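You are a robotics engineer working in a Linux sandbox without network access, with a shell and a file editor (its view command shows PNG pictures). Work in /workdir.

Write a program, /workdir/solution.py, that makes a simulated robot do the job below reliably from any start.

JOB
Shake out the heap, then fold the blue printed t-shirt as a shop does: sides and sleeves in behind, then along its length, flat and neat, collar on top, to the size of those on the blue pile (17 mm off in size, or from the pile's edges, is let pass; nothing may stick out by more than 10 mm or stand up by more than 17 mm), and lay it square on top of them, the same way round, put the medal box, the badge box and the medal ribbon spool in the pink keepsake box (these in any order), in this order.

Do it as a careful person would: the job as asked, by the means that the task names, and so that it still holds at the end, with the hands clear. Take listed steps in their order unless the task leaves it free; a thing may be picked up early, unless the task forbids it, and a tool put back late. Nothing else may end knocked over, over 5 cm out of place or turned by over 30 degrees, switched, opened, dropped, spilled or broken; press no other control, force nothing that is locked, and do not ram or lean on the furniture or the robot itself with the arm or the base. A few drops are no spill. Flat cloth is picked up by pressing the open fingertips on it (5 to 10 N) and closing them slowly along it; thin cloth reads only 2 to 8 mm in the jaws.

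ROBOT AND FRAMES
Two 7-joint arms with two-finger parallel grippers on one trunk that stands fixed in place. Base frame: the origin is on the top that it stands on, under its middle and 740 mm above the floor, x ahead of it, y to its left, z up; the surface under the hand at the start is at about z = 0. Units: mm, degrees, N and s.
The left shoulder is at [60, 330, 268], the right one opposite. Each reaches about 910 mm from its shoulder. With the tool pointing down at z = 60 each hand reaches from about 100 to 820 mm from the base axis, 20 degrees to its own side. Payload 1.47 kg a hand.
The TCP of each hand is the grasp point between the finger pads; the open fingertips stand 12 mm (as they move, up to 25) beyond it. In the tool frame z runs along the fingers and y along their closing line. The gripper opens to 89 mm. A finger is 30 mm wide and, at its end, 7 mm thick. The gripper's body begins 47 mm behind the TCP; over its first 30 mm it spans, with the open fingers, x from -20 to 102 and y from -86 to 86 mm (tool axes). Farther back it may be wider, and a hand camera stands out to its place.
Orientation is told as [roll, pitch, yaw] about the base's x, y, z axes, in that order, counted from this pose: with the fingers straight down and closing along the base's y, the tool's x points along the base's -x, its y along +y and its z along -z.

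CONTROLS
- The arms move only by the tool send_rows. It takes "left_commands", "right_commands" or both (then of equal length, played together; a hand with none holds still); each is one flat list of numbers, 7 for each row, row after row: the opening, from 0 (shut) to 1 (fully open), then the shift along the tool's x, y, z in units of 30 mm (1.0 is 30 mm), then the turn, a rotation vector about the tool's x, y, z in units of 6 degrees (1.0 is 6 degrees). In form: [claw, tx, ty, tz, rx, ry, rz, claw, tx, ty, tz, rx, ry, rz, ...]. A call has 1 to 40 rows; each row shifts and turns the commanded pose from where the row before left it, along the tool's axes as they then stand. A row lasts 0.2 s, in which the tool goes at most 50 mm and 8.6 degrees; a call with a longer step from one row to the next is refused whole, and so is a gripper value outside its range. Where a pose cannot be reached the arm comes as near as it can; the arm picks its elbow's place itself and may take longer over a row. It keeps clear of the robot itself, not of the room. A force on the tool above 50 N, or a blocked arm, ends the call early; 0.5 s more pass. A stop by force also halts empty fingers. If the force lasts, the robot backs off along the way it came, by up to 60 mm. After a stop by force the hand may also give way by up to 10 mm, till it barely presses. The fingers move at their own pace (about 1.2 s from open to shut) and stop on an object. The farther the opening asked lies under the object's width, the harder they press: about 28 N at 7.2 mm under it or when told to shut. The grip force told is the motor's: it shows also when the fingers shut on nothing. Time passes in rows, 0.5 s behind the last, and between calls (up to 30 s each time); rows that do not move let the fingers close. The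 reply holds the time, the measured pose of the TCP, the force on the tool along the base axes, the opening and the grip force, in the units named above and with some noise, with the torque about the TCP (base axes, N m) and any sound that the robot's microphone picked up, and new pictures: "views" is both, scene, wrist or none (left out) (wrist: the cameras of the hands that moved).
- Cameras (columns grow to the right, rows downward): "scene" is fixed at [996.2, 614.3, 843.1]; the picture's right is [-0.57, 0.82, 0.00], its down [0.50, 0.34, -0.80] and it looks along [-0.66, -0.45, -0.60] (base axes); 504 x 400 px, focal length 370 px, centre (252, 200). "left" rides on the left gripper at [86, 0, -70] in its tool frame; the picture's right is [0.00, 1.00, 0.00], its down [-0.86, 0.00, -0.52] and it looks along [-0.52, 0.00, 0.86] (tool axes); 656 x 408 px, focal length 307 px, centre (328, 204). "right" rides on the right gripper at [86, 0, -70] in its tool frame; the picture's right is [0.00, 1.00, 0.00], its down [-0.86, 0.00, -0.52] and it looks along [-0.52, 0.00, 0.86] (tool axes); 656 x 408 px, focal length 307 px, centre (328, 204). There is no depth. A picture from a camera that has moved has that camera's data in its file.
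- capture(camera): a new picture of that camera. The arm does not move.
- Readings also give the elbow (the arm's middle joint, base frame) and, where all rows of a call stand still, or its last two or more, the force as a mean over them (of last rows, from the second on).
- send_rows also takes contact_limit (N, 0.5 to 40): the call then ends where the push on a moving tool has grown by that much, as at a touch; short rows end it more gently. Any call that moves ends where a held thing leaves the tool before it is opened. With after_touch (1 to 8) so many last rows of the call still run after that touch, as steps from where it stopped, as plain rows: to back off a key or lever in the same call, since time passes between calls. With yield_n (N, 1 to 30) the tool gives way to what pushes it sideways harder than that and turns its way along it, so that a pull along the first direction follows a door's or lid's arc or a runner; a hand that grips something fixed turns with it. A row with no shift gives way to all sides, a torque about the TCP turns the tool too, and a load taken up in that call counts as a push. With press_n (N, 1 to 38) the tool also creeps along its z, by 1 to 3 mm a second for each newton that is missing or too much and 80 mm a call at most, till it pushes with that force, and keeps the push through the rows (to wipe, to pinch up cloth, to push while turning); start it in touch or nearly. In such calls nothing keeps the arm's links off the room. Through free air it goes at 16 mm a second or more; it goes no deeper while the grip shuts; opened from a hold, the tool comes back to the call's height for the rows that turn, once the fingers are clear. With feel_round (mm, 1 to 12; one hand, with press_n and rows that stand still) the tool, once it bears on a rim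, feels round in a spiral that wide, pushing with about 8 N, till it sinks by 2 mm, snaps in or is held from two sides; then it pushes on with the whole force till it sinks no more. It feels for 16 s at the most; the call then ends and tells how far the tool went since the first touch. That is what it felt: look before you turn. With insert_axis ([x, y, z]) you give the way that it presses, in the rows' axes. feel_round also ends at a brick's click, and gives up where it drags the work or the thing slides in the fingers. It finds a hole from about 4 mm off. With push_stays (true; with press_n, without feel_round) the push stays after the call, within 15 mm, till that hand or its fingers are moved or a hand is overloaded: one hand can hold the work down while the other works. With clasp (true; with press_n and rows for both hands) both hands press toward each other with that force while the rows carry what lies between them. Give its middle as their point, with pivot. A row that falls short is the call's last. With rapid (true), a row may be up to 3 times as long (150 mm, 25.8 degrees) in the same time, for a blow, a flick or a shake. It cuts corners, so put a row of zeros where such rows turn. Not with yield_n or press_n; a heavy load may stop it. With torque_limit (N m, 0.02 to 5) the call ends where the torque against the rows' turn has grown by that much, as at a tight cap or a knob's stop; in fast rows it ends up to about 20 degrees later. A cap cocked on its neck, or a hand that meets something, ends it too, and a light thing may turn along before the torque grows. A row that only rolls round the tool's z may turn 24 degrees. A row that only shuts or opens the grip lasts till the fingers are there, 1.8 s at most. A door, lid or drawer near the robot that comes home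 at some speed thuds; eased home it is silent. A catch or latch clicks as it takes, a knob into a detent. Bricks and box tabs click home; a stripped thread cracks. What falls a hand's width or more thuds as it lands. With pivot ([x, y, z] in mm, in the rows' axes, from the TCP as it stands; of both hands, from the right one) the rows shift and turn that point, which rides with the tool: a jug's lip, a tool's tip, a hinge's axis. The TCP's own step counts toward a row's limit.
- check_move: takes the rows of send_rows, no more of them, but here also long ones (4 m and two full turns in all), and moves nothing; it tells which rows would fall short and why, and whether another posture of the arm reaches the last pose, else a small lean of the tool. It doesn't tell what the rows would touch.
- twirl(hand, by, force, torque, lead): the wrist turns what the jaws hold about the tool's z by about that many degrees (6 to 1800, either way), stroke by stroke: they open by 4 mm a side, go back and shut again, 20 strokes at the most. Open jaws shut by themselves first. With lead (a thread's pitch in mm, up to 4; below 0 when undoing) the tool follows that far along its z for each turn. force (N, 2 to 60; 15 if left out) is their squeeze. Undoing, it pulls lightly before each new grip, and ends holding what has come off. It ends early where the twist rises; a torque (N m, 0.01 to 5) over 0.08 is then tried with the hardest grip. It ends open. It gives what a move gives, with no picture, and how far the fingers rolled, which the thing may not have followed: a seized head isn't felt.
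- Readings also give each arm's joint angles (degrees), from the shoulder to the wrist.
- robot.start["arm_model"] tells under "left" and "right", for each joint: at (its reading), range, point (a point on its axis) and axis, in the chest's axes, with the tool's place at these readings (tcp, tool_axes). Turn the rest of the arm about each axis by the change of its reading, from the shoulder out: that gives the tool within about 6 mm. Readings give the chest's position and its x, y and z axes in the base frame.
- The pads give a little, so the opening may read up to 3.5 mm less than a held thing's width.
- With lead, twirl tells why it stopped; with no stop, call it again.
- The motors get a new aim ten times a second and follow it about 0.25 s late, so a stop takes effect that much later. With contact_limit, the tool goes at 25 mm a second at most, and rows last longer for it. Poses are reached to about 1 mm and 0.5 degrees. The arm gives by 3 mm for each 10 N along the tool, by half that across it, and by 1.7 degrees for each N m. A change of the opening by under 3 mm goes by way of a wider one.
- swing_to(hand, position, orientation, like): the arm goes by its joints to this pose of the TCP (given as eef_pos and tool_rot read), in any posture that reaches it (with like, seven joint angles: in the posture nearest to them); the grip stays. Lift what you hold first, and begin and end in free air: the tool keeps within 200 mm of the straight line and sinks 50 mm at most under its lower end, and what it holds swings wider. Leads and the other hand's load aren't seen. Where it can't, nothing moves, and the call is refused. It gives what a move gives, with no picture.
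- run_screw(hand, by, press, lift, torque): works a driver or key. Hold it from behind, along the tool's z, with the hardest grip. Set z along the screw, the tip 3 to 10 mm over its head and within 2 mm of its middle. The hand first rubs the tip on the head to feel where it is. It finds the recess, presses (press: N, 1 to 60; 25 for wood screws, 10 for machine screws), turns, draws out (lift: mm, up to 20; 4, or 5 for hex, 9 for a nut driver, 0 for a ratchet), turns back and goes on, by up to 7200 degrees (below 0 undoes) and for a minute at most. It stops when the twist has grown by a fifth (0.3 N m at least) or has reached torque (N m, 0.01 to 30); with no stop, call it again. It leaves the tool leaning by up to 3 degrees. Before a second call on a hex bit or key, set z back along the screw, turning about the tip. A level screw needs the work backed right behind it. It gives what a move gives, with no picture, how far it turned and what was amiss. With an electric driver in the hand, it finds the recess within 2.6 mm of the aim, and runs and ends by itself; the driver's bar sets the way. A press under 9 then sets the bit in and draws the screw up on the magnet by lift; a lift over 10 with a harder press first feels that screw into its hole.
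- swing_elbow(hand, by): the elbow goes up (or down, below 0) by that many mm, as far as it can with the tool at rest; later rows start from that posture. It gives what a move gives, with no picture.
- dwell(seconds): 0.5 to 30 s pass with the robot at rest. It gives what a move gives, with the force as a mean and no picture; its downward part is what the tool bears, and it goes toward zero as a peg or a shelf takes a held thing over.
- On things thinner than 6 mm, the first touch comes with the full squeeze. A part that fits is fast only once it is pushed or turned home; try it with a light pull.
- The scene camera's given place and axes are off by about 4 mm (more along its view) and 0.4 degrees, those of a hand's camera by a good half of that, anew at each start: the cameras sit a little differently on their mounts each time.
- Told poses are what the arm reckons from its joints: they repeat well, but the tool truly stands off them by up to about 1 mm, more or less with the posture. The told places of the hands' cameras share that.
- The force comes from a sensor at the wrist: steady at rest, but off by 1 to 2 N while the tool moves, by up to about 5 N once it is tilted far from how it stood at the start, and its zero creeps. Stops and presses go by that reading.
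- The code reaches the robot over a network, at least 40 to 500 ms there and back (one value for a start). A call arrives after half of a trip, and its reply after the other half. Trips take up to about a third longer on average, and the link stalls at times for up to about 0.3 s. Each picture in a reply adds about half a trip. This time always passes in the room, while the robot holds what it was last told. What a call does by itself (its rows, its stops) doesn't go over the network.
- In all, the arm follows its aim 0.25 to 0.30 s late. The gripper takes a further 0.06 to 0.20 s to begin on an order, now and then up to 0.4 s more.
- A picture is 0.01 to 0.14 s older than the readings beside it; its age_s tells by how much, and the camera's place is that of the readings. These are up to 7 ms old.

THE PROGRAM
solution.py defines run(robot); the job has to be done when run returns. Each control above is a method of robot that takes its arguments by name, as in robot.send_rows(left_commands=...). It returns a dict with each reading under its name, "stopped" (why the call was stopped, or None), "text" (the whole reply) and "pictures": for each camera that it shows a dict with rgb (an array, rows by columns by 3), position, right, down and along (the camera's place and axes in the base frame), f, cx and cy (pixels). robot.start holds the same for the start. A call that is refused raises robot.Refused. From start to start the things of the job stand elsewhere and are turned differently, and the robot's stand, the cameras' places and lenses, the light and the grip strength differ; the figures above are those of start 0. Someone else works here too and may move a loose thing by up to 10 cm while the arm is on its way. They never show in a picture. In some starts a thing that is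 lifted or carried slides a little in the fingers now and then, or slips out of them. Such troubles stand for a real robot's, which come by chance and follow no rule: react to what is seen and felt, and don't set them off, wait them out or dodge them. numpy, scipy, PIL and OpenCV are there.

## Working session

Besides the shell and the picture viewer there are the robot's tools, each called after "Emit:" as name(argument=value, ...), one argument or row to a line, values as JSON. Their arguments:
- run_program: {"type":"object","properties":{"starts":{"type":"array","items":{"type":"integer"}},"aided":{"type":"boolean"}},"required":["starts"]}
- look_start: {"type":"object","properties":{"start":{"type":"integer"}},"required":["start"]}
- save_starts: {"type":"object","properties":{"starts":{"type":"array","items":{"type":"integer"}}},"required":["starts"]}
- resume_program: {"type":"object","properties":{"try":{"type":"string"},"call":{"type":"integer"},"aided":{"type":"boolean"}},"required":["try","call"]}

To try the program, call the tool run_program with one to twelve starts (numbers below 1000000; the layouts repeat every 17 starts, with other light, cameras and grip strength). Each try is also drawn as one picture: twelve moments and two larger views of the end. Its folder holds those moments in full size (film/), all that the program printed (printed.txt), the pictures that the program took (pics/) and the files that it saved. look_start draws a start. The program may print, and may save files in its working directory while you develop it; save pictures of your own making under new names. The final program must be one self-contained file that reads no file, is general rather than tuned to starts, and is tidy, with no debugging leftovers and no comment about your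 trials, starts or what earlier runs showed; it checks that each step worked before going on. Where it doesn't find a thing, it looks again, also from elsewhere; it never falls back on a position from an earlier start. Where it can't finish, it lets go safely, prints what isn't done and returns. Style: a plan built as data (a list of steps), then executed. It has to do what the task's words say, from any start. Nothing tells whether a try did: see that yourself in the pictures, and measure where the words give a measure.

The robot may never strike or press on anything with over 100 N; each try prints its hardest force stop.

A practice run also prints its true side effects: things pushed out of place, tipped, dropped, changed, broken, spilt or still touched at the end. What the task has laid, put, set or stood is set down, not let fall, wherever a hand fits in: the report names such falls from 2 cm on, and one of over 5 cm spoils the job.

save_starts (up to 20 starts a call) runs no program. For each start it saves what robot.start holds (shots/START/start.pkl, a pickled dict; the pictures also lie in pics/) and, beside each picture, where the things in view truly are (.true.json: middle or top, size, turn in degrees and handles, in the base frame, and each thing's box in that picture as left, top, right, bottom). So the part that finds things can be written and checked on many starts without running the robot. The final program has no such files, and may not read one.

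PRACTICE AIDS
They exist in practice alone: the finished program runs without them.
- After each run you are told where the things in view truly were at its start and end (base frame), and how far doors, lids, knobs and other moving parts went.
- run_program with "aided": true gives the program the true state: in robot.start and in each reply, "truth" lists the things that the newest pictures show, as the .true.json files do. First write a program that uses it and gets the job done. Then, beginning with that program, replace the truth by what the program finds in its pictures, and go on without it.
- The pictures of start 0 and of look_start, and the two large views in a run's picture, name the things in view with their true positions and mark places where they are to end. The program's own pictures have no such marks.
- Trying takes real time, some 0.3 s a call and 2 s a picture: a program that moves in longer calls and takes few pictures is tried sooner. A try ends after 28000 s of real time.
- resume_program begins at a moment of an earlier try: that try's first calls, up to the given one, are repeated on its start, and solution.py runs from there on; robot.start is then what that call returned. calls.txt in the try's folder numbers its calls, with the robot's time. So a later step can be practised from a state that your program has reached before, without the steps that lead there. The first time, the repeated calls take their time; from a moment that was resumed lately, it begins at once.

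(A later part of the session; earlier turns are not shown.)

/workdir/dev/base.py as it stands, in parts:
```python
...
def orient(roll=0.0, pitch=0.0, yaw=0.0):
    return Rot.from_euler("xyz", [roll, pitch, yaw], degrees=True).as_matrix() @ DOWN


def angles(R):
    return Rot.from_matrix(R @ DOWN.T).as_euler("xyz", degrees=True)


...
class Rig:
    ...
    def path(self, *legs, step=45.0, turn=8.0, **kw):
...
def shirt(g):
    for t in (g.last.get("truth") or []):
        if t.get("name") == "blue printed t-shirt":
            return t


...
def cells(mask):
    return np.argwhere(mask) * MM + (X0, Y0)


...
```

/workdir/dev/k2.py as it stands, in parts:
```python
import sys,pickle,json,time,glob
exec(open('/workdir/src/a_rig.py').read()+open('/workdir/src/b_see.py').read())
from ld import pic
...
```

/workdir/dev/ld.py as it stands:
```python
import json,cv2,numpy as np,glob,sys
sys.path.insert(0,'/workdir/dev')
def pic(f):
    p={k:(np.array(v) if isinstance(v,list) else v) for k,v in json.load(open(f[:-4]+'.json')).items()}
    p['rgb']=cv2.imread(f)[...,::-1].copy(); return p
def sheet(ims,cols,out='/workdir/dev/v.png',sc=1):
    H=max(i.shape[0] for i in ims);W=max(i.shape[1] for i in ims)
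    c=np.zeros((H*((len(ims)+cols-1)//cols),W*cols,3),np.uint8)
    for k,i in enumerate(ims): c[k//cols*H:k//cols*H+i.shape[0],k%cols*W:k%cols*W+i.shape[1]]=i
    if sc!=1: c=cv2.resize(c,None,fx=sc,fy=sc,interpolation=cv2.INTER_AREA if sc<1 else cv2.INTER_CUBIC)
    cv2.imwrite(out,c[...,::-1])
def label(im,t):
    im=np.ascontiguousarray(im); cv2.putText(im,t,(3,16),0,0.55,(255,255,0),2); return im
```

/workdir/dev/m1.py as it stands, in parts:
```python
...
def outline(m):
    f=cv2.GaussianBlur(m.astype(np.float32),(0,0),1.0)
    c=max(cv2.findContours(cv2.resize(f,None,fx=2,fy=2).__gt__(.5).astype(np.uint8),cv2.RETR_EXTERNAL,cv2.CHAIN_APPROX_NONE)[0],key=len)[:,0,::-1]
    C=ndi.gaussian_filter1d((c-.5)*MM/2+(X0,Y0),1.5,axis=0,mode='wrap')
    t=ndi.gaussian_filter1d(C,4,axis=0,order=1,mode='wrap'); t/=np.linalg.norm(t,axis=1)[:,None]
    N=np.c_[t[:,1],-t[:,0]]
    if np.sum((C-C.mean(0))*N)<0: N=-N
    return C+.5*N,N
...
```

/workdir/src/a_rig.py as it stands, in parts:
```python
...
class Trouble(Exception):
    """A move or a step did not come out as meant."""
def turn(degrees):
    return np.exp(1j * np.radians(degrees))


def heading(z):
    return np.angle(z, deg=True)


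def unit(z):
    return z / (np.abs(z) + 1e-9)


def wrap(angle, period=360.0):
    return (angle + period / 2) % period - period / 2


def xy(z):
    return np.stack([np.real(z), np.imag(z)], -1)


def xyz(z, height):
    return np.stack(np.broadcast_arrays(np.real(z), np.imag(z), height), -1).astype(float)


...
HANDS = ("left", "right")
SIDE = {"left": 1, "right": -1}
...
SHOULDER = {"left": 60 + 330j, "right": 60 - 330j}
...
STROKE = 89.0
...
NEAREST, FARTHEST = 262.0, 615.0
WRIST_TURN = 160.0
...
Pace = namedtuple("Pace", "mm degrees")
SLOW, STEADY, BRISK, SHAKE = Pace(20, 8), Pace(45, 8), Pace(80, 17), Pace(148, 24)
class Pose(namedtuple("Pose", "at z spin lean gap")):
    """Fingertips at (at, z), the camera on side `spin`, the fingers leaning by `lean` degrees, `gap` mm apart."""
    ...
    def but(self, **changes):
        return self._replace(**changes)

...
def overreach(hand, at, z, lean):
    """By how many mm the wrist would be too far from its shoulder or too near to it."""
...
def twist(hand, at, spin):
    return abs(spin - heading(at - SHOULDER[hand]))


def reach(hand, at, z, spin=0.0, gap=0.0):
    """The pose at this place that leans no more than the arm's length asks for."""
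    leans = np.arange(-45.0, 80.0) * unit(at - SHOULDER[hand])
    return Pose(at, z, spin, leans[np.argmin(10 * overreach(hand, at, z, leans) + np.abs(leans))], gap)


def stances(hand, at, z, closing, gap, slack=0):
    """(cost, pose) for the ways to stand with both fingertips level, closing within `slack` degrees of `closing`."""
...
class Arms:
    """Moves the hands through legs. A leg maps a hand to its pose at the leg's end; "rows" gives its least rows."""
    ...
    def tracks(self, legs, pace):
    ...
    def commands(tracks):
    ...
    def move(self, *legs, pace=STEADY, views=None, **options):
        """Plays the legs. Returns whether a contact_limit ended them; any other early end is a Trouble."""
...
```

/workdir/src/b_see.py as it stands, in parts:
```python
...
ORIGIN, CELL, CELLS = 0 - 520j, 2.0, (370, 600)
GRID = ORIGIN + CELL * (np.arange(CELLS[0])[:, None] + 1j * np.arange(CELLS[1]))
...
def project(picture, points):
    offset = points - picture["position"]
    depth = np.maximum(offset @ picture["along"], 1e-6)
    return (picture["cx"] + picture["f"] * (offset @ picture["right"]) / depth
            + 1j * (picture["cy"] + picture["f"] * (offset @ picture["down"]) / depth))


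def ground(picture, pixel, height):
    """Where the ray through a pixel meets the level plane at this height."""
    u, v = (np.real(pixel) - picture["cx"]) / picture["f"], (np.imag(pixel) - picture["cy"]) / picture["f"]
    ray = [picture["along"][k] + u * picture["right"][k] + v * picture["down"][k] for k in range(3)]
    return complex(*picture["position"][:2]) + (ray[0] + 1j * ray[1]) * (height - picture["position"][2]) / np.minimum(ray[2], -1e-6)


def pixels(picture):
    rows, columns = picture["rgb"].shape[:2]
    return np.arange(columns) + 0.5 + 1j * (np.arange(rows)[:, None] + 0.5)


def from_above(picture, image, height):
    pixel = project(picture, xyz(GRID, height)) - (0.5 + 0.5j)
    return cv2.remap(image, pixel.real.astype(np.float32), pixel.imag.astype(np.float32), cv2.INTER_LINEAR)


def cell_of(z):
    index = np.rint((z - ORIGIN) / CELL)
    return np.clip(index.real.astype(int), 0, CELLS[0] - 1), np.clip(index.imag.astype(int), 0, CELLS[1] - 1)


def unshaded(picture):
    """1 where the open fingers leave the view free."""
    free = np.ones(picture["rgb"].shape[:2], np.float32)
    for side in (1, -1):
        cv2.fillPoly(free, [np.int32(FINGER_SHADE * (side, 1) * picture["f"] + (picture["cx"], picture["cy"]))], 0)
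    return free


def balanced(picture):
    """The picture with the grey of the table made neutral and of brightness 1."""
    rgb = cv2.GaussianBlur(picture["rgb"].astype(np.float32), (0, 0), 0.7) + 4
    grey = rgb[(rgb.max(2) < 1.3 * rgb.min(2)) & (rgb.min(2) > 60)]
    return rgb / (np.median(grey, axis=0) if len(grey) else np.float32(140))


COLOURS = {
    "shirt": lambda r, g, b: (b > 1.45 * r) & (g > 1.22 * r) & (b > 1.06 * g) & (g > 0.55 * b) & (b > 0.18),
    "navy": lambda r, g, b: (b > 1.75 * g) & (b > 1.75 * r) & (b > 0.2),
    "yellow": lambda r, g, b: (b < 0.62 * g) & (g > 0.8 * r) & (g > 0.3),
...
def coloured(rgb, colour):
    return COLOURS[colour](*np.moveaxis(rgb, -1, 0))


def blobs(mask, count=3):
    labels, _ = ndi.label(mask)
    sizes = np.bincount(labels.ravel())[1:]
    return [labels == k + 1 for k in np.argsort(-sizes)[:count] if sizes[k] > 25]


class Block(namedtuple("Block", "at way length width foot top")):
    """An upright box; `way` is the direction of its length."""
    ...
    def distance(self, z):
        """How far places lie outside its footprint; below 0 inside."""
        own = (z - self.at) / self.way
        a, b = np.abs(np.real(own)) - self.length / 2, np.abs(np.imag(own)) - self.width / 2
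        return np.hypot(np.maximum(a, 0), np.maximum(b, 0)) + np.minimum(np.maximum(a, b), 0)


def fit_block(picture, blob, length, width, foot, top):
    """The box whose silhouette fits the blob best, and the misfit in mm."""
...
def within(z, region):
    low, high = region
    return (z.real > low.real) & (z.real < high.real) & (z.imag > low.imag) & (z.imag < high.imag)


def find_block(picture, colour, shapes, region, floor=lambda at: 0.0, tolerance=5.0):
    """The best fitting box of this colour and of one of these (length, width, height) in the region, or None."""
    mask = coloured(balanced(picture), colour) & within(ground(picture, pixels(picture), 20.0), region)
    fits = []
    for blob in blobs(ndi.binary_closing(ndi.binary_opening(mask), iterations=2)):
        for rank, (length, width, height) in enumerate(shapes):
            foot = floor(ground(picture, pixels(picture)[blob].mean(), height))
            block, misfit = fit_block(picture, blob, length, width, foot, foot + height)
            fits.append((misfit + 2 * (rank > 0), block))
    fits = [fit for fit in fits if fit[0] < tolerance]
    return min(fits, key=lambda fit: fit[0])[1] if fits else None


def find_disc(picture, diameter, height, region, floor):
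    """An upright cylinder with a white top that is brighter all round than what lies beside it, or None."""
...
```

```bash
cd /workdir; python3 - <<'EOF'
s=open('src/b_see.py').read()
s=s.replace('(b > 1.75 * g) & (b > 1.75 * r) & (b > 0.2)','(b > 1.6 * g) & (b > 1.5 * r) & (b > 0.15) & (g < 1.7 * r)')
s=s.replace('blobs(ndi.binary_closing(ndi.binary_opening(mask), iterations=2))','blobs(ndi.binary_opening(ndi.binary_fill_holes(ndi.binary_closing(mask, iterations=4)), iterations=2))')
open('src/b_see.py','w').write(s)
EOF
cd dev; python3 k2.py | cut -d'|' -f2-3 | head -17; cat > t.py <<'EOF'
import sys,pickle,json,time,glob
exec(open('/workdir/src/a_rig.py').read()+open('/workdir/src/b_see.py').read())
from ld import *
ims=[]
for i in (0,1,8,11,2,4):
    S=pickle.load(open(f'/workdir/shots/{i}/start.pkl','rb'))
    p={k:np.asarray(v) for k,v in S['pictures']['right'].items()}
    T={t['name']:t for t in json.load(open(f'/workdir/shots/{i}/pics/000_right.true.json'))['things']}
    q=project(p,np.array(T['medal box']['centre'])); w=np.s_[int(q.imag)-40:int(q.imag)+40,int(q.real)-40:int(q.real)+40]
    B=balanced(p); o=np.clip(B*160,0,255).astype(np.uint8); ims.append(o[w].copy()); print(B[w][40,24:34:3].round(2).tolist())
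    o[coloured(B,'navy')]=(0,255,0); ims.append(o[w])
sheet(ims,6,sc=2)
EOF
python3 t.py
```

```text
 pink ke 3,2 a-0 h45| medal b 3,1 a-0 h30
 pink ke NONE medal b -1,-2 a-2 h30| badge b -1,-2 a0 h32
 pink ke 3,-1 a-0 h45| medal b 2,-2 a-1 h30
 pink ke 2,-2 a-1 h45| medal b 2,-2 a1 h30
 pink ke 6,-4 a-1 h45| medal b 5,-1 a4 h30
 pink ke 2,1 a1 h45| medal b 2,1 a-0 h30
 pink ke NONE medal b 3,-0 a-0 h30| badge b 1,-0 a1 h32
 pink ke 3,-1 a-1 h45| medal b 2,-0 a-3 h30
 pink ke 6,-1 a-1 h45| medal b 7,1 a-1 h30
 pink ke 0,-4 a-0 h45| medal b -1,-4 a1 h30
 pink ke NONE medal b -4,0 a1 h30| badge b -4,0 a-1 h32
 pink ke 4,-0 a-1 h45| medal b 1,-0 a-1 h30
 pink ke 5,-8 a-1 h45| medal b 2,-4 a-7 h30
 pink ke 3,1 a-1 h45| medal b 1,0 a1 h30
 pink ke NONE medal b 1,2 a-1 h30| badge b -0,1 a0 h32
 pink ke 2,-1 a-2 h45| medal b -8,-1 a-3 h63
 pink ke 7,-5 a-0 h45| medal b 5,-2 a-1 h30
[[0.5, 0.44999998807907104, 0.5899999737739563], [0.27000001072883606, 0.33000001311302185, 0.699999988079071], [0.2800000011920929, 0.33000001311302185, 0.7099999785423279], [0.27000001072883606, 0.33000001311302185, 0.6899999976158142]]
[[0.36000001430511475, 0.4000000059604645, 0.7200000286102295], [0.25, 0.33000001311302185, 0.6899999976158142], [0.25999999046325684, 0.33000001311302185, 0.699999988079071], [0.25, 0.30000001192092896, 0.6700000166893005]]
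[[0.3700000047683716, 0.41999998688697815, 0.7599999904632568], [0.6200000047683716, 0.6299999952316284, 0.9399999976158142], [0.9100000262260437, 0.8999999761581421, 1.1299999952316284], [0.3499999940395355, 0.4000000059604645, 0.75]]
[[0.4300000071525574, 0.44999998807907104, 0.7900000214576721], [1.0099999904632568, 0.9599999785423279, 1.1799999475479126], [0.7400000095367432, 0.7200000286102295, 1.0], [0.2800000011920929, 0.33000001311302185, 0.7300000190734863]]
[[0.25, 0.3100000023841858, 0.6899999976158142], [0.23999999463558197, 0.3100000023841858, 0.699999988079071], [0.25, 0.3199999928474426, 0.699999988079071], [0.25999999046325684, 0.3199999928474426, 0.7200000286102295]]
[[0.8999999761581421, 0.8700000047683716, 1.0800000429153442], [0.5699999928474426, 0.5699999928474426, 0.8500000238418579], [0.949999988079071, 0.9100000262260437, 1.1200000047683716], [0.3700000047683716, 0.4099999964237213, 0.7400000095367432]]
```

View /workdir/dev/v.png

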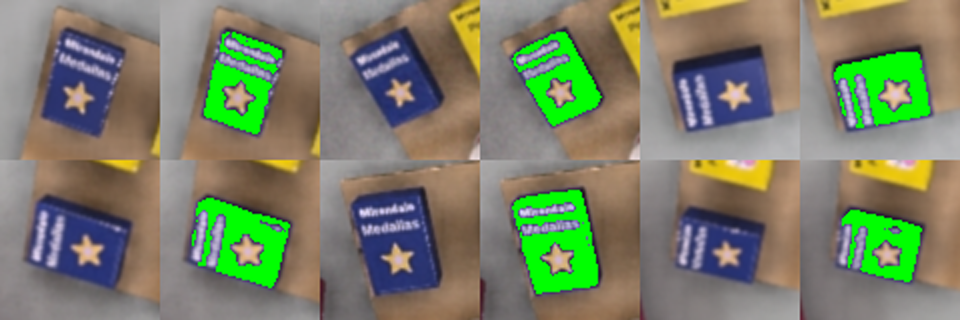

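```bash
cd /workdir; python3 - <<'EOF'
s=open('src/b_see.py').read()
s=s.replace('(b > 1.6 * g) & (b > 1.5 * r) & (b > 0.15) & (g < 1.7 * r)','(b > 1.3 * g) & (b > 1.2 * r) & (b > 0.15) & (g - r < 0.33 * (b - r))')
s=s.replace('(b > 1.06 * g) & (g > 0.55 * b) & (b > 0.18)','(b > 1.06 * g) & (g - r > 0.33 * (b - r)) & (b > 0.18)')
open('src/b_see.py','w').write(s)
EOF
cd dev; python3 k2.py | sed 's/.*medal b/m/' | head -17 | cut -c1-18 | tr '\n' ' '; cd ..
cat > src/c_shirt.py <<'EOF'

# ---------------------------------------------------------------- the shirt's outline

# The flat shirt as u + iv: u from its middle line, v from the neck down. The half with u >= 0.
SLEEVE_TIP, CUFF_END, ARMPIT, HEM_CORNER = 254 + 122j, 207 + 191j, 158 + 180j, 156 + 430j
HALF_SHIRT = [13j, 30 + 10j, 54 - 2j, 140 + 45j, SLEEVE_TIP, CUFF_END, ARMPIT, HEM_CORNER, 430j]
PRINT = (-70 + 85j, 70 + 225j)
RIM_STEP = 6.0


def flat_shirt():
    """Its corners, points all round its rim, their outward normals and a picture of it at 2 mm a cell."""
    corners = np.array(HALF_SHIRT + [-np.conj(z) for z in HALF_SHIRT[-2:0:-1]])
    rim, normals = [], []
    for a, b in zip(corners, np.roll(corners, -1)):
        count = round(abs(b - a) / RIM_STEP)
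        rim += [a + (b - a) * (k + 0.5) / count for k in range(count)]
        normals += [-1j * unit(b - a)] * count
    body = cv2.fillPoly(np.zeros((260, 290), np.uint8), [np.int32(xy(corners + 290 + 40j) / 2)], 1)
    return corners, np.array(rim), np.array(normals), ndi.distance_transform_edt(1 - body) * 2


CORNERS, RIM, RIM_NORMALS, OUTSIDE = flat_shirt()


def off_shirt(own):
    """How far places in the shirt's own frame lie outside the flat shirt."""
    return OUTSIDE[np.clip(own.imag / 2 + 20, 0, 259).astype(int), np.clip(own.real / 2 + 145, 0, 289).astype(int)]


class Lie(namedtuple("Lie", "origin way agrees score")):
    """A place and turn of the flat shirt; `agrees` tells for each point of its rim how well the outline follows it."""

    def place(self, own):
        return self.origin + self.way * own

    def own(self, at):
        return (at - self.origin) / self.way


class Cloth:
    """The shirt as the hand cameras show it from above: its cells, its outline and its print."""

    def __init__(self, pictures, allowed, height=3.0):
        seen = np.array([from_above(p, unshaded(p), height) > 0.99 for p in pictures])
        views = np.array([from_above(p, balanced(p), height) for p in pictures])
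        blue = coloured(views, "shirt")
        mask = np.all([ndi.binary_fill_holes(b | ~s) for b, s in zip(blue, seen)], 0) & seen.any(0) & allowed
        pieces = [piece for piece in blobs(ndi.binary_opening(mask)) if (piece & blue.any(0)).sum() > 1500]
        if not pieces:
            raise Trouble("the shirt is not to be seen")
        self.mask = ndi.binary_fill_holes(pieces[0])
        self.rgb = (views * seen[..., None]).sum(0) / np.maximum(seen.sum(0), 1)[..., None]
        self.cells = GRID[self.mask]
        self.area = len(self.cells) * CELL ** 2
        self.printed = GRID[ndi.binary_erosion(self.mask, iterations=5) & (self.rgb[..., 0] > 0.7 * self.rgb[..., 2])
                            & (self.rgb[..., 0] > 0.6)]
        fine = cv2.resize(cv2.GaussianBlur(np.float32(self.mask), (0, 0), 1.0), None, fx=2, fy=2) > 0.5
        line = max(cv2.findContours(np.uint8(fine), cv2.RETR_EXTERNAL, cv2.CHAIN_APPROX_NONE)[0], key=len)[:, 0]
        line = ndi.gaussian_filter1d(line - 0.5, 1.5, axis=0, mode="wrap") @ (1j, 1) * CELL / 2 + ORIGIN
        self.normals = -1j * unit(ndi.gaussian_filter1d(xy(line), 4, axis=0, order=1, mode="wrap") @ (1, 1j))
        self.normals *= np.sign(np.sum((line - line.mean()) * self.normals.conj()).real)
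        self.line = line + 0.5 * self.normals

    def nearest(self, at):
        return self.line[np.argmin(np.abs(self.line - at))]

    def inward(self, at, radius=45.0):
        return unit(self.cells[np.abs(self.cells - self.nearest(at)) < radius].mean() - at)

    def sharpness(self):
        """For each point of the outline: near 1 at a thin tip, 0 on a straight edge, below 0 in a bay."""
        disc = np.float32(np.abs(np.arange(-20, 21)[:, None] + 1j * np.arange(-20, 21)) <= 20)
        return 1 - 2 * cv2.filter2D(np.float32(self.mask), -1, disc / disc.sum())[cell_of(self.line)]

    def lies(self, trusted=lambda at: np.full(np.shape(at), True), count=4):
        """The best ways to lay the flat shirt's rim along the trusted part of the outline."""
        keep = trusted(self.line)
        line, normals = self.line[keep], self.normals[keep]
        if len(line) < 100:
            return []
        nearest = cKDTree(xy(line)).query(xy(GRID))[1]

        def agreement(way, origin, tolerance, every=1):
            rim = way[:, None] * RIM[::every] + origin[:, None]
            k = nearest[cell_of(rim)]
            facing = (way[:, None] * RIM_NORMALS[::every] * normals[k].conj()).real
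            return np.exp(-(np.abs(rim - line[k]) / tolerance) ** 2) * np.clip((facing - 0.6) / 0.3, 0, 1), rim, line[k]

        way = normals[::14, None] / RIM_NORMALS[::2]
        way, origin = way.ravel(), (line[::14, None] - way * RIM[::2]).ravel()
        best = np.argsort(-agreement(way, origin, 10, 2)[0].sum(1))[:500]
        way, origin = way[best], origin[best]
        for tolerance in (14, 12, 10, 8, 7, 7):
            weight, rim, beside = agreement(way, origin, tolerance)
            pivot = (weight * rim).sum(1) / (weight.sum(1) + 1e-9)
            out = way[:, None] * RIM_NORMALS
            J = np.stack([out.real, out.imag, (1j * (rim - pivot[:, None]) * out.conj()).real / 100], -1)
            step = np.linalg.solve(np.einsum("hk,hki,hkj->hij", weight, J, J) + 0.3 * np.eye(3),
                                   np.einsum("hk,hki,hk->hi", weight, J, ((beside - rim) * out.conj()).real)[..., None])[..., 0]
            spin = np.exp(1j * step[:, 2] / 100)
            way, origin = way * spin, (origin - pivot) * spin + pivot + step[:, 0] + 1j * step[:, 1]
        weight, rim, _ = agreement(way, origin, 7)
        sample = self.cells[trusted(self.cells)][::9]
        beyond = (off_shirt((sample - origin[:, None]) / way[:, None]) > 7).sum(1) * 9 * CELL ** 2
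        scores = RIM_STEP * weight.sum(1) - beyond / 60
        chosen = []
        for k in np.argsort(-scores):
            if len(chosen) < count and all(np.abs(rim[k] - rim[j]).mean() > 30 for j in chosen):
                chosen.append(k)
        return [Lie(origin[k], way[k], weight[k], scores[k]) for k in chosen]

    def face_up(self, lie):
        return within(lie.own(self.printed), PRINT).sum() > 60

    def flaws(self, lie):
        """The own places along the rim where cloth is missing, and those of cloth that lies beyond it."""
        gap = ndi.distance_transform_edt(~self.mask)[cell_of(lie.place(RIM))] * CELL
        own = lie.own(self.line)
        return RIM[gap > 14], own[off_shirt(own) > 14]

EOF
cat > dev/m3.py <<'EOF'
import sys,pickle,json,time,glob
exec(''.join(open('/workdir/src/'+f).read() for f in ('a_rig.py','b_see.py','c_shirt.py')))
from ld import *
ims=[]
for run,n in [(15,'046'),(15,'060'),(15,'074'),(14,'043'),(14,'056'),(14,'069'),(1,'045'),(1,'059'),(4,'045'),(11,'045'),(13,'044'),(-3,'027')]:
    d=f'/workdir/runs/007_start{run}' if run>0 else f'/workdir/runs/006_start{-run}'
    t=time.time(); c=Cloth([pic(f) for f in glob.glob(f'{d}/pics/{n}_[lr]*.png')],~((GRID.imag>300)&(GRID.real>380)))
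    R=c.lies(lambda at: at.real>265)
    print(run,n,'%.1fs'%(time.time()-t),'area',c.area,[(int(r.score),int(heading(r.way))) for r in R],c.face_up(R[0]),len(c.printed))
EOF
cd dev; python3 m3.py
```

```text
m 2,1 a-0 h30| bad m -1,-2 a-1 h30| b m 1,-2 a-1 h30| ba m 1,-1 a-0 h30| ba m 5,-2 a2 h30| bad m 2,1 a0 h30| badg m 3,-1 a0 h30| bad m 1,-0 a-1 h30| ba m 6,1 a-1 h30| bad m -1,-4 a0 h30| ba m -4,-0 a0 h30| ba m 1,-1 a1 h30| bad m 1,-5 a-1 h30| ba m 1,0 a0 h30| badg m 1,1 a1 h30| badg m 0,-2 a0 h30| bad m 6,-3 a1 h30| bad 15 046 0.4s area 84932.0 [(489, 130), (293, -168), (262, -79), (242, 105)] False 0
15 060 0.4s area 99672.0 [(640, -81), (432, -171), (374, 8), (356, 98)] False 0
15 074 0.3s area 105904.0 [(625, -91), (437, -2), (378, 179), (353, 87)] True 242
14 043 0.3s area 56956.0 [(221, -139), (221, -49), (183, 95), (164, 154)] False 85
14 056 0.3s area 53136.0 [(266, -164), (245, -16), (243, -106), (235, -54)] False 0
14 069 0.3s area 57760.0 [(258, 10), (252, -159), (245, 74), (236, -137)] False 0
1 045 0.3s area 78200.0 [(457, 50), (253, 74), (252, -9), (245, -98)] True 1090
1 059 0.4s area 83820.0 [(259, 176), (252, -170), (245, -169), (244, -161)] False 0
4 045 0.3s area 76324.0 [(498, -25), (340, -174), (244, -113), (111, -112)] False 0
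11 045 0.3s area 76020.0 [(284, 116), (249, -89), (248, 95), (243, 120)] False 0
13 044 0.3s area 67064.0 [(298, -44), (295, -134), (230, 72), (224, 48)] False 0
-3 027 0.3s area 61692.0 [(342, -144), (308, 4), (298, -54), (220, -53)] False 0
```

```bash
cd /workdir; cat > src/d_job.py <<'EOF'

# ---------------------------------------------------------------- the job

RIGHT_HALF = (170 - 500j, 700 + 120j)
LEFT_HALF = (280 + 200j, 720 + 680j)
TABLE = (60 - 470j, 700 + 620j)
KEEPSAKES = {                   # colour, size, place in the box (along, across), jaws close along the box
    "medal box": ("navy", (55, 40, 22), -42 - 12j, False),
    "badge box": ("yellow", (50, 36, 24), 42 - 12j, False),
    "medal ribbon spool": (None, (36, 36, 26), 33j, True),
}
PILE_SIZE, PILE_TOP = (229.0, 189.0), 50.0
BOARD_SIZE, BOX_SIZE, BOX_FLOOR = (140, 130, 8), (170, 130, 45), 4.0
CARRY_Z = 70.0

PINCH_GAP, PINCH_Z, INSET = 35.0, 2.5, 20.0
HANG_Z, LAY_FROM, LAY_TO = 450.0, 640.0, 240.0
SHOULDER_GRIP = 125.0
GRIPS = RIM - INSET * RIM_NORMALS
ROOMY = np.abs(GRIPS[:, None] - RIM).min(1) > INSET - 2.5


class Job:
    def __init__(self, robot):
        self.arms = Arms(robot)
        self.pile = self.board = self.box = None
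        self.things = {}
        self.lane = 80.0
        self.trusted = lambda at: at.real > 0
        self.chance = np.random.default_rng(1)

    # ------------------------------------------------------------ looking

    def overhead(self, hand, at, z=450.0):
        return Pose(at, z, 0.0, 24 + 0j, STROKE)

    def aside(self, hand):
        return reach(hand, complex(420, self.lane + 330 * SIDE[hand]), 400.0, 0.0, STROKE)

    def rise(self):
        """Legs that first take low hands straight up."""
        low = {hand: reach(hand, pose.at, 160.0, pose.spin, pose.gap) for hand, pose in self.arms.now.items() if pose.z < 140}
        return [low] if low else []

    def views(self, places, z=450.0):
        self.arms.move(*self.rise(), {hand: self.overhead(hand, at, z) for hand, at in places.items()}, pace=BRISK, views="wrist")
        return dict(zip([name for name in self.arms.reply["pictures"] if name in HANDS], self.arms.pictures()))

    def survey(self):
        for left, right in ((470 + 400j, 470 - 230j), (520 + 480j, 520 - 300j), (430 + 330j, 430 - 150j)):
            pictures = self.views({"left": left, "right": right}, 430.0)
            self.pile = self.pile or self.find_pile(pictures["left"])
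            self.board = self.board or find_block(pictures["right"], "wood", [BOARD_SIZE], RIGHT_HALF, tolerance=8)
            self.box = self.box or find_block(pictures["right"], "pink", [BOX_SIZE], RIGHT_HALF)
            for name in KEEPSAKES:
                self.spot(name, pictures["right"])
            if self.pile and self.board and self.box:
                break
        if not (self.pile and self.box):
            raise Trouble("the pile or the keepsake box is not to be seen")
        lanes = np.arange(120.0, 20.0, -5.0)
        room = [self.pile.distance(complex(LAY_TO - 50, lane) - 1j * RIM).min() for lane in lanes]
        self.lane = lanes[np.argmax(np.minimum(room, 40))]

    def find_pile(self, picture):
        """The pile, with `way` pointing from the collar to the fold, which is the end that the print lies nearer to."""
        pile = find_block(picture, "shirt", [(*PILE_SIZE, PILE_TOP - 8)], LEFT_HALF, lambda at: 8.0, tolerance=7)
        if pile is None:
            return None
        rgb = from_above(picture, balanced(picture), PILE_TOP)
        printed = GRID[(pile.distance(GRID) < -15) & (rgb[..., 0] > 0.7 * rgb[..., 2])]
        return pile._replace(way=pile.way * np.sign(((printed.mean() - pile.at) / pile.way).real)) if len(printed) else None

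    def floor(self, at):
        if self.box and self.box.distance(at) < 0:
            return BOX_FLOOR
        return self.board.top if self.board and self.board.distance(at) < 0 else 0.0

    def spot(self, name, picture):
        colour, size, _, _ = KEEPSAKES[name]
        if colour:
            shapes = [shape for shape in permutations(size) if shape[0] > shape[1]]
            thing = find_block(picture, colour, shapes, RIGHT_HALF, self.floor, tolerance=4.5)
        else:
            thing = find_disc(picture, size[0], size[2], RIGHT_HALF, self.floor)
        if thing:
            self.things[name] = thing
        return thing

    def look(self):
        pictures = self.views({hand: complex(410, self.lane + 150 * SIDE[hand]) for hand in HANDS})
        return self.cloth(list(pictures.values()))

    def cloth(self, pictures):
        allowed = within(GRID, TABLE) & (self.pile.distance(GRID) > 10)
        for picture in pictures:
            allowed &= self.pile.distance(ground(picture, project(picture, xyz(GRID, 3.0)), PILE_TOP)) > 10
        return Cloth(pictures, allowed)

    # ------------------------------------------------------------ keepsakes

    def search(self, name):
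        for at in (440 - 230j, 360 - 330j, 520 - 120j, 540 - 330j):
            picture = self.views({"right": at}, 380.0)["right"]
            seen = {other: self.spot(other, picture) for other in KEEPSAKES}
            if seen[name]:
                return seen[name]
        raise Trouble(f"the {name} is not to be seen")

    def grasp_for(self, name, thing):
        """The pose that takes the thing with the most room for the fingers, and the width that the jaws will meet."""
        if KEEPSAKES[name][0]:
            ways = [(1j * thing.way, thing.width, 0), (thing.way, thing.length, 12)]
        else:
            ways = [(turn(angle), thing.width, 0) for angle in range(0, 180, 30)]
        others = [other for key, other in self.things.items() if key != name]
        options = []
        for closing, width, extra in ways:
            fingers = thing.at + closing * np.outer([1, -1], width / 2 + np.array([24 - 15j, 24, 24 + 15j, 10 - 15j, 10 + 15j]))
            room = min([np.abs(self.box.distance(fingers)).min()] + [other.distance(fingers).min() for other in others])
            for cost, pose in stances("right", thing.at, thing.foot + 5, closing, min(STROKE, width + 24)):
                options.append((cost + extra + 6 * max(0, 6 - room), pose, width))
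        if not options:
            raise Trouble(f"the {name} is out of reach")
        return min(options, key=lambda option: option[0])[1:]

    def take(self, name):
        """Picks a keepsake up. Returns the pose in which it was gripped and the thing as it stood."""
        arms, thing = self.arms, self.things.get(name) or self.search(name)
        for _ in range(5):
            grasp, width = self.grasp_for(name, thing)
            arms.move(*self.rise(), {"right": grasp.but(z=140.0, gap=STROKE)}, {"right": grasp.but(z=100.0, gap=STROKE)},
                      pace=BRISK, views="wrist")
            before, thing = thing, self.spot(name, arms.pictures()[0])
            if thing and abs(thing.at - before.at) < 12:
                break
            thing = thing or self.search(name)
        else:
            raise Trouble(f"the {name} does not stay where it is seen")
        grasp, width = self.grasp_for(name, thing)
        arms.move({"right": grasp.but(z=80.0)}, {"right": grasp.but(z=thing.top + 10)})
        if arms.move({"right": grasp}, contact_limit=8):
            raise Trouble(f"a finger came down on something beside the {name}")
        arms.move({"right": grasp.but(gap=0.0)}, {"right": grasp.but(z=grasp.z + 6, gap=0.0)})
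        if abs(arms.width("right") + 1.5 - width) > 6:
            raise Trouble(f"the {name} is not well in the jaws")
        return grasp, thing

    def set_down(self, name, grasp, thing, at, closing, floor):
        arms = self.arms
        pitch = (grasp.lean / turn(grasp.spin)).real
        spins = [spin for spin in wrap(heading(closing) + 90, 180) + np.array([-180, 0, 180]) if twist("right", at, spin) < WRIST_TURN]
        spin = min(spins, key=lambda spin: overreach("right", at, 20, pitch * turn(spin)) + 0.05 * abs(spin - grasp.spin))
        goal = Pose(at, floor + grasp.z - thing.foot, spin, pitch * turn(spin), 0.0)
        arms.move({"right": grasp.but(z=CARRY_Z, gap=0.0)}, {"right": goal.but(z=CARRY_Z)}, {"right": goal.but(z=goal.z + 22)})
        width = arms.width("right")
        if width < 10:
            raise Trouble(f"the {name} has left the jaws")
        arms.move({"right": goal.but(z=goal.z - 3)}, pace=Pace(3, 8), contact_limit=4)
        free = arms.now["right"].but(gap=min(STROKE, width + 16))
        arms.move({"right": free}, {"right": free.but(z=100.0)}, {"right": free.but(z=110.0, gap=STROKE)}, {"rows": 4}, views="wrist")
        return self.spot(name, arms.pictures()[0])

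    def release_keepsake(self):
        """Lowers whatever the right hand may hold till it rests, and frees the hand."""
        arms = self.arms
        if arms.now["right"].gap == 0 and arms.width("right") > 10:
            arms.move({"right": arms.now["right"].but(z=2.0)}, pace=Pace(4, 8), contact_limit=4)
        free = arms.now["right"].but(gap=min(STROKE, arms.width("right") + 16))
        arms.move({"right": free}, {"right": free.but(z=max(free.z, 110.0))})

    def bring(self, name, destination, arrived):
        for _ in range(5):
            try:
                grasp, thing = self.take(name)
                thing = self.set_down(name, grasp, thing, *destination()) or self.search(name)
            except Trouble as trouble:
                print(f"{name}: {trouble}")
                self.release_keepsake()
                thing = self.search(name)
            if arrived(thing):
                return
        raise Trouble(f"the {name} would not be moved")

    def set_aside(self, name):
        """Stands a keepsake where the shirt will not sweep over it."""
        def free_place():
            places = (np.arange(300, 660, 10)[:, None] + 1j * np.arange(-410, -190, 10)).ravel()
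            room = np.min([self.box.distance(places) - 58, np.abs(places - SHOULDER["right"]) - NEAREST]
                          + [self.board.distance(places) - 36 for _ in [0] if self.board]
                          + [np.abs(places - other.at) - 70 for key, other in self.things.items() if key != name], 0)
            return places[np.argmin(places.imag + 0.3 * places.real - 20 * np.minimum(room, 0))], 1j, 0.0

        self.bring(name, free_place, lambda thing: thing.at.imag < -185 and self.floor(thing.at) == 0)

    def put_in_box(self, name):
        _, _, slot, lengthwise = KEEPSAKES[name]

        def its_place():
            way = self.box.way * np.sign(self.box.way.real + self.box.way.imag)
            return self.box.at + way * slot, way if lengthwise else 1j * way, BOX_FLOOR

        self.find_box()
        self.bring(name, its_place, lambda thing: self.box.distance(thing.corners()).max() < 3)

    def find_box(self):
        for offset in (-30, -90 + 60j, 20 + 100j):
            picture = self.views({"right": self.box.at + offset}, 300.0)["right"]
            box = find_block(picture, "pink", [BOX_SIZE], RIGHT_HALF)
            if box:
                self.box = box
                return
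        raise Trouble("the keepsake box is not to be seen")
EOF
cat > src/z_dev.py <<'EOF'


# ======================= development wrapper (not part of the final program)
import os, time, traceback
T0 = time.time()
START = int(os.getcwd().split("start")[-1].split("_")[0])
LOG = open("log.txt", "w")
TRUTH = {}


def I(v):
    v = np.array(v)
    if np.iscomplexobj(v):
        v = xy(v)
    return str(np.round(v).astype(int).tolist()).replace(" ", "")


def log(*a):
    LOG.write(" ".join(str(x) for x in a) + "\n"); LOG.flush()


print = log
log(time.ctime())


class Spy:
    def __init__(s, robot):
        s.r, s.start, s.Refused, s.n, s.t = robot, robot.start, robot.Refused, 0, 0

    def __getattr__(s, name):
        def call(**k):
            import sys
            f = sys._getframe(1); who = []
            while f and len(who) < 1:
                if f.f_code.co_name not in ("move", "can", "views", "wrapped", "<lambda>", "<genexpr>"): who.append(f"{f.f_code.co_name}:{f.f_lineno}")
                f = f.f_back
            r = getattr(s.r, name)(**k); s.n += 1
            if name == "check_move":
                log(f"  #{s.n} check {who[0]}", r["text"][:230].replace("\n", " / ")); return r
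            for t in r.get("truth") or []:
                TRUTH[t["name"] + (str(int(t["centre"][2] > 28)) if t["name"].startswith("folded") else "")] = t
            s.t = r["time_s"]
            hs = [h for h in HANDS if h + "_commands" in k] or HANDS
            log(f"  #{s.n} {who[0]} t{r['time_s']:.0f} w{time.time() - T0:.0f}", *(f"|{h[0]} {I(r[h+'_eef_pos'])} F{I(r[h+'_wrist_force'])} g{r[h+'_gripper_width']} e{int(r[h+'_elbow'][0])}" for h in hs),
                "STOP " + r["stopped"][:150] if r["stopped"] else "", *("!! " + l[:170] for l in r["text"].split("\n") if "reach" in l or "sound" in l))
            return r
        return call


def guarded(fn):
    def run(robot):
        global SPY
        SPY = Spy(robot)
        try:
            fn(SPY)
        except Exception:
            log(traceback.format_exc())
        log("END t", SPY.t, "wall", int(time.time() - T0))
    return run

EOF
cat > dev/e5.py <<'EOF'
@guarded
def run(robot):
    job = Job(robot); job.survey()
    def err(name, b):
        t = TRUTH.get(name)
        if t and b: log("ERR", name, I(b.at - complex(*t["centre"][:2])), "ang", round(wrap(heading(b.way) - 90 - t["yaw"], 180)), "at", I(b.at), "tilt", t["tilt"], "way", round(heading(b.way)))
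        else: log("ERR", name, b is not None, t is not None)
    err("folded blue t-shirt1", job.pile); err("keepsake board", job.board); err("pink keepsake box", job.box); log("lane", job.lane)
    for n in KEEPSAKES:
        err(n, job.things.get(n))
    for n in KEEPSAKES:
        job.set_aside(n); err(n, job.things.get(n))
    job.look()
    if START == 0:
        for tag, a, b, sa, sb in [("close124", 600+142j, 600+18j, 90, -90), ("close100", 600+130j, 600+30j, 90, -90), ("in250", 400+205j, 400-45j, -90, 90), ("in200", 400+180j, 400-20j, -90, 90), ("Lfar", 520+40j, 270+40j, 0, 0), ("Lfar2", 520+40j, 270+40j, 0, 180), ("Rfar", 270+40j, 520+40j, -180, 0), ("Rfar150", 270+150j, 520+150j, 0, 0), ("Lfar150", 520+150j, 270+150j, 0, 0), ("cross", 520+0j, 270+90j, 0, 0), ("far", 900+0j, 270-200j, 0, 0)]:
            log(tag)
            legs = [{"left": reach("left", a, z, sa, 35), "right": reach("right", b, z, sb, 35)} for z in (200, 3)]
            r = robot.r.check_move(**job.arms.commands(job.arms.tracks(legs, Pace(120, 30)))); log(r["text"][:600], [k for k in r] if tag == "far" else "")
    for n in KEEPSAKES:
        job.put_in_box(n); err(n, job.things.get(n))
    job.find_box()
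EOF
cat > build.sh <<'EOF'
#!/bin/sh
cd /workdir
cat src/a_rig.py src/b_see.py src/c_shirt.py src/d_job.py $(ls src/e_*.py src/f_*.py 2>/dev/null) src/z_dev.py "$@" > solution.py
python3 -m py_compile solution.py
EOF
chmod +x build.sh; ./build.sh dev/e5.py
cat > dev/mock.py <<'EOF'
"""dry run: kinematic stand-in that replays stored pictures, to catch coding errors and over-long rows"""
import sys,os,pickle,runpy,numpy as np,json
sys.path.insert(0,'/workdir/dev')
from ld import pic
from base import orient,angles,Rot
class R:
    class Refused(Exception): pass
    def __init__(s,n,pics):
        s.start=pickle.load(open(f'/workdir/shots/{n}/start.pkl','rb'))
        s.start['truth']=json.load(open(f'/workdir/shots/{n}/pics/000_scene.true.json'))['things']
        s.r=dict(s.start); s.pics=pics; s.k=0
    def check_move(s,**k):
        for c in k.values(): assert len(c)<=280,len(c)
        return dict(text='ok')
    def send_rows(s,left_commands=None,right_commands=None,views=None,rapid=False,**k):
        r=dict(s.r); hs=[]
        assert not (rapid and 'contact_limit' in k)
        if left_commands and right_commands: assert len(left_commands)==len(right_commands)
        for h,c in (('left',left_commands),('right',right_commands)):
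            if not c: continue
            c=np.array(c).reshape(-1,7); assert len(c)<=40; hs.append(h)
            p=np.array(r[h+'_eef_pos']);Q=orient(*r[h+'_tool_rot'])
            for w in c:
                assert 0<=w[0]<=1 and np.linalg.norm(w[1:4])*30<=(150 if rapid else 50) and np.linalg.norm(w[4:])*6<=(25.8 if rapid else 8.6),w
                p=p+Q@w[1:4]*30;Q=Q@Rot.from_rotvec(np.radians(w[4:]*6)).as_matrix()
            r[h+'_eef_pos']=list(p);r[h+'_tool_rot']=list(angles(Q));r[h+'_gripper_width']=max(W,88.8*w[0]);n=len(c)
        r['time_s']=round(r['time_s']+.6+.2*n,1); r['pictures']={}
        if views:
            P=s.pics[min(s.k,len(s.pics)-1)]; s.k+=1; r['pictures']={h:P[h] for h in hs}
        s.r=r; return r
    def dwell(s,seconds): return s.r
if __name__=='__main__':
    n=int(sys.argv[1]); W=float(sys.argv[2]); os.makedirs(f'/tmp/runs/mock_start{n}',exist_ok=True)
    pics=[{h:pic(f'/workdir/{a}_{h}.png') for h in ('left','right')} for a in sys.argv[3:]]
    os.chdir(f'/tmp/runs/mock_start{n}')
    r=R(n,pics); runpy.run_path('/workdir/solution.py')['run'](r); print('ok, robot time',r.r['time_s'])
EOF
python3 dev/mock.py 0 38 runs/005_start0/pics/001; cut -c1-170 /tmp/runs/mock_start0/log.txt | (head -24; echo; tail -8)
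```

```text
ok, robot time 5.2
Wed Dec 23 13:32:13 2026
  #1 survey:519 t3 w0 |l [460,400,453] F[0,0,0] g88.8 e-15 |r [460,-230,453] F[0,0,0] g88.8 e38 
  #2 survey:519 t4 w1 |l [510,480,453] F[0,0,0] g88.8 e-15 |r [510,-300,453] F[0,0,0] g88.8 e38 
  #3 survey:519 t5 w2 |l [420,330,453] F[0,0,0] g88.8 e-15 |r [420,-150,453] F[0,0,0] g88.8 e38 
Traceback (most recent call last):
  File "/workdir/solution.py", line 736, in run
    fn(SPY)
    ~~^^^^^
  File "/workdir/solution.py", line 744, in run
    job = Job(robot); job.survey()
                      ~~~~~~~~~~^^
  File "/workdir/solution.py", line 528, in survey
    raise Trouble("the pile or the keepsake box is not to be seen")
<run_path>.Trouble: the pile or the keepsake box is not to be seen

END t 5.2 wall 2
```

```bash
cd /workdir; wc -l src/*; cat > dev/t.py <<'EOF'
import sys,pickle,json,time,glob
exec(''.join(open('/workdir/src/'+f).read() for f in ('a_rig.py','b_see.py','c_shirt.py','d_job.py')))
from ld import *
ims=[]
for run in ('005_start0','007_start15','007_start1'):
    L,R=[pic(f'/workdir/runs/{run}/pics/001_{h}.png') for h in HANDS]
    print(Job.find_pile(None,L),find_block(R,"pink",[BOX_SIZE],RIGHT_HALF))
    ims+=[L['rgb'],R['rgb']]
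sheet(ims,2,sc=.7)
EOF
cd dev; python3 t.py
```

```text
  206 src/a_rig.py
  141 src/b_see.py
  121 src/c_shirt.py
  213 src/d_job.py
   60 src/z_dev.py
  741 total
None Block(at=(611.2689092941404-264.94648115675164j), way=np.complex128(0.20956286057976448+0.9777951766426475j), length=170, width=130, foot=0.0, top=45.0)
None Block(at=(552.6883540579821-393.1331510543927j), way=np.complex128(0.9942520461675274-0.10706478735646462j), length=170, width=130, foot=0.0, top=45.0)
None Block(at=(468.3327388664633-392.040122627815j), way=np.complex128(0.9996454237512624-0.02662755665018795j), length=170, width=130, foot=0.0, top=45.0)
```

View /workdir/dev/v.png

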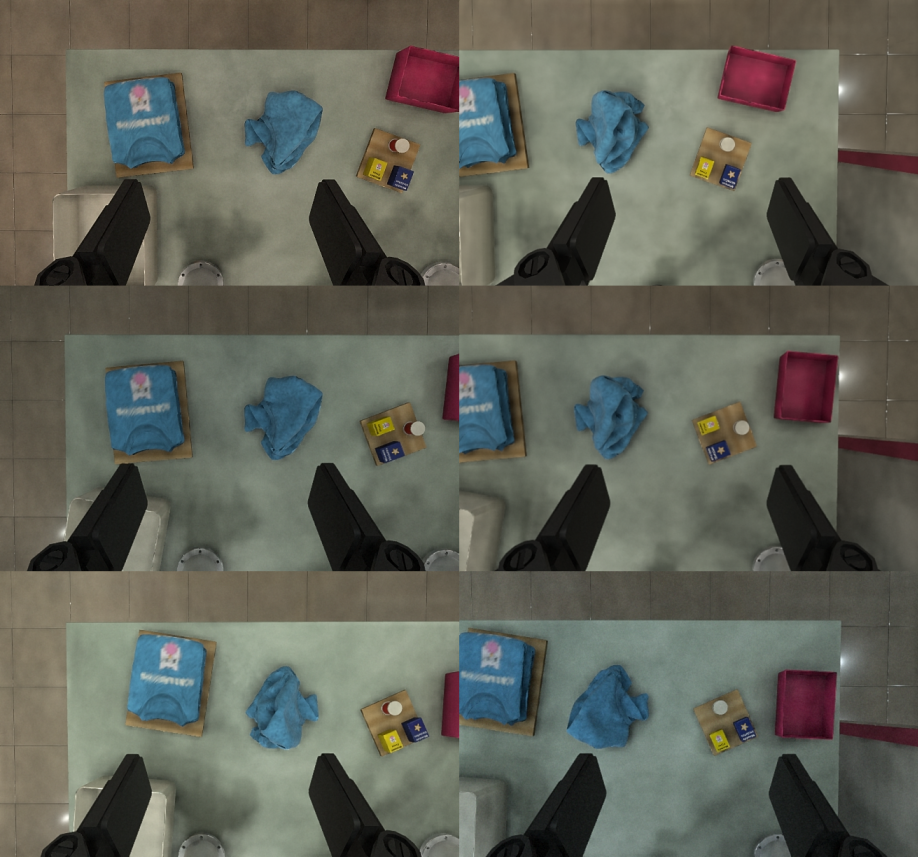

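```bash
cd /workdir; cat > dev/t.py <<'EOF'
import sys,pickle,json,time,glob
exec(''.join(open('/workdir/src/'+f).read() for f in ('a_rig.py','b_see.py','c_shirt.py','d_job.py')))
from ld import *
ims=[]
for run,i in (('005_start0',0),('007_start15',15),('007_start1',1)):
    L,R=[pic(f'/workdir/runs/{run}/pics/001_{h}.png') for h in HANDS]
    T=[t for c in ('scene','left') for t in json.load(open(f'/workdir/shots/{i}/pics/000_{c}.true.json'))['things'] if t['name'].startswith('folded') and t['centre'][2]>28][0]
    b=Block(complex(*T['centre'][:2]),turn(T['yaw']-90),229,189,8,50)
    own=np.arange(-150,150)[:,None]+1j*np.arange(-150,150)
    q=project(L,xyz(b.at+b.way*own,48.))-(.5+.5j)
    im=cv2.remap(L['rgb'],np.float32(q.real),np.float32(q.imag),cv2.INTER_CUBIC); cv2.rectangle(im,(150-95,150-115),(150+94,150+114),(255,0,0),1); ims.append(im)
    m=coloured(balanced(L),'shirt')&within(ground(L,pixels(L),20.),LEFT_HALF)
    print(b,fit_block(L,blobs(ndi.binary_fill_holes(m))[0],229,189,8,50))
sheet(ims,3,sc=1.3)
EOF
cd dev; python3 t.py | sed 's/np.complex128//g; s/\([0-9]\.[0-9][0-9]\)[0-9]*/\1/g'
```

```text
Block(at=(496+473j), way=(0.99+0.13j), length=229, width=189, foot=8, top=50) (Block(at=(493.31+464.79j), way=(0.99+0.00j), length=229, width=189, foot=8, top=50), np.float64(19.89))Traceback (most recent call last):
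  File "/workdir/dev/t.py", line 7, in <module>
    T=[t for c in ('scene','left') for t in json.load(open(f'/workdir/shots/{i}/pics/000_{c}.true.json'))['things'] if t['name'].startswith('folded') and t['centre'][2]>28][0]
      ~~~~~~~~~~~~~~~~~~~~~~~~~~~~~~~~~~~~~~~~~~~~~~~~~~~~~~~~~~~~~~~~~~~~~~~~~~~~~~~~~~~~~~~~~~~~~~~~~~~~~~~~~~~~~~~~~~~~~~~~~~~~~~~~~~~~~~~~~~~~~~~~~~~~~~~~~~~~~~~~~~~~~~^^^
IndexError: list index out of range
```

View /workdir/dev/v.png

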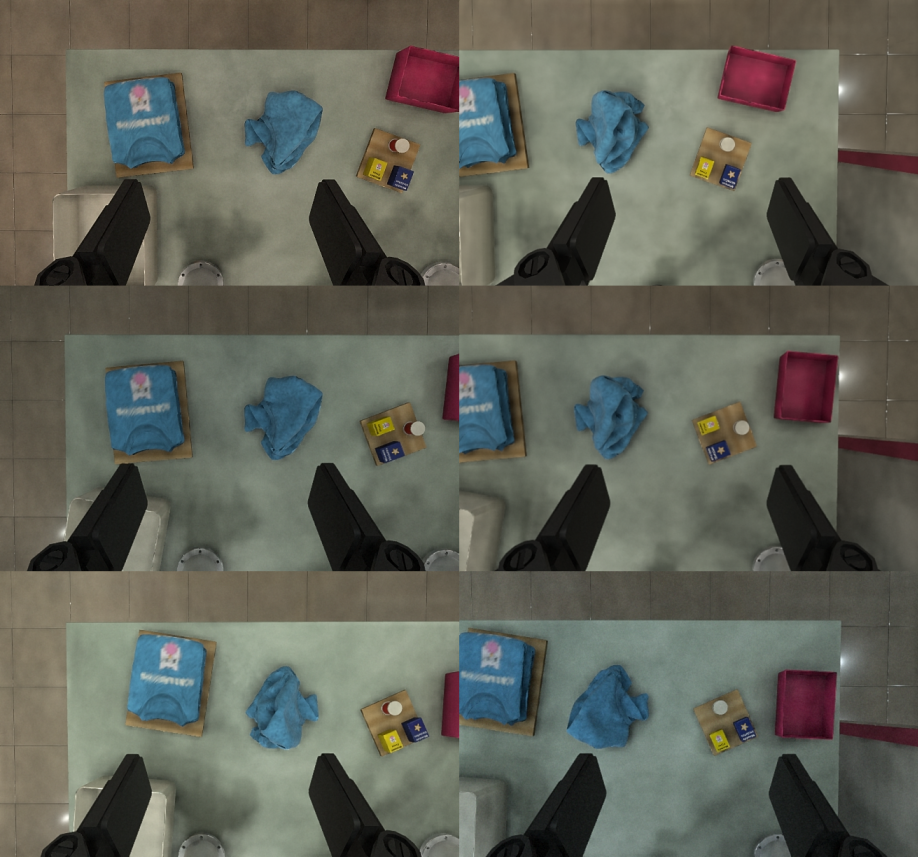

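```bash
cd /workdir/dev; sed -i "s/(('005_start0',0),('007_start15',15),('007_start1',1))/(('005_start0',0),('007_start4',4),('007_start1',1))/" t.py;  python3 t.py 2>&1| sed 's/np.complex128//g; s/\([0-9]\.[0-9][0-9]\)[0-9]*/\1/g' | tail -4 | cut -c1-250
```

```text
Block(at=(496+473j), way=(0.99+0.13j), length=229, width=189, foot=8, top=50) (Block(at=(493.31+464.79j), way=(0.99+0.00j), length=229, width=189, foot=8, top=50), np.float64(19.89))
Block(at=(537+420j), way=(0.99+0.12j), length=229, width=189, foot=8, top=50) (Block(at=(536.13+413.64j), way=(0.99+0.00j), length=229, width=189, foot=8, top=50), np.float64(19.05))
Block(at=(535+414j), way=(0.99-0.13j), length=229, width=189, foot=8, top=50) (Block(at=(530.40+409.51j), way=(0.99+0.00j), length=229, width=189, foot=8, top=50), np.float64(18.93))
```

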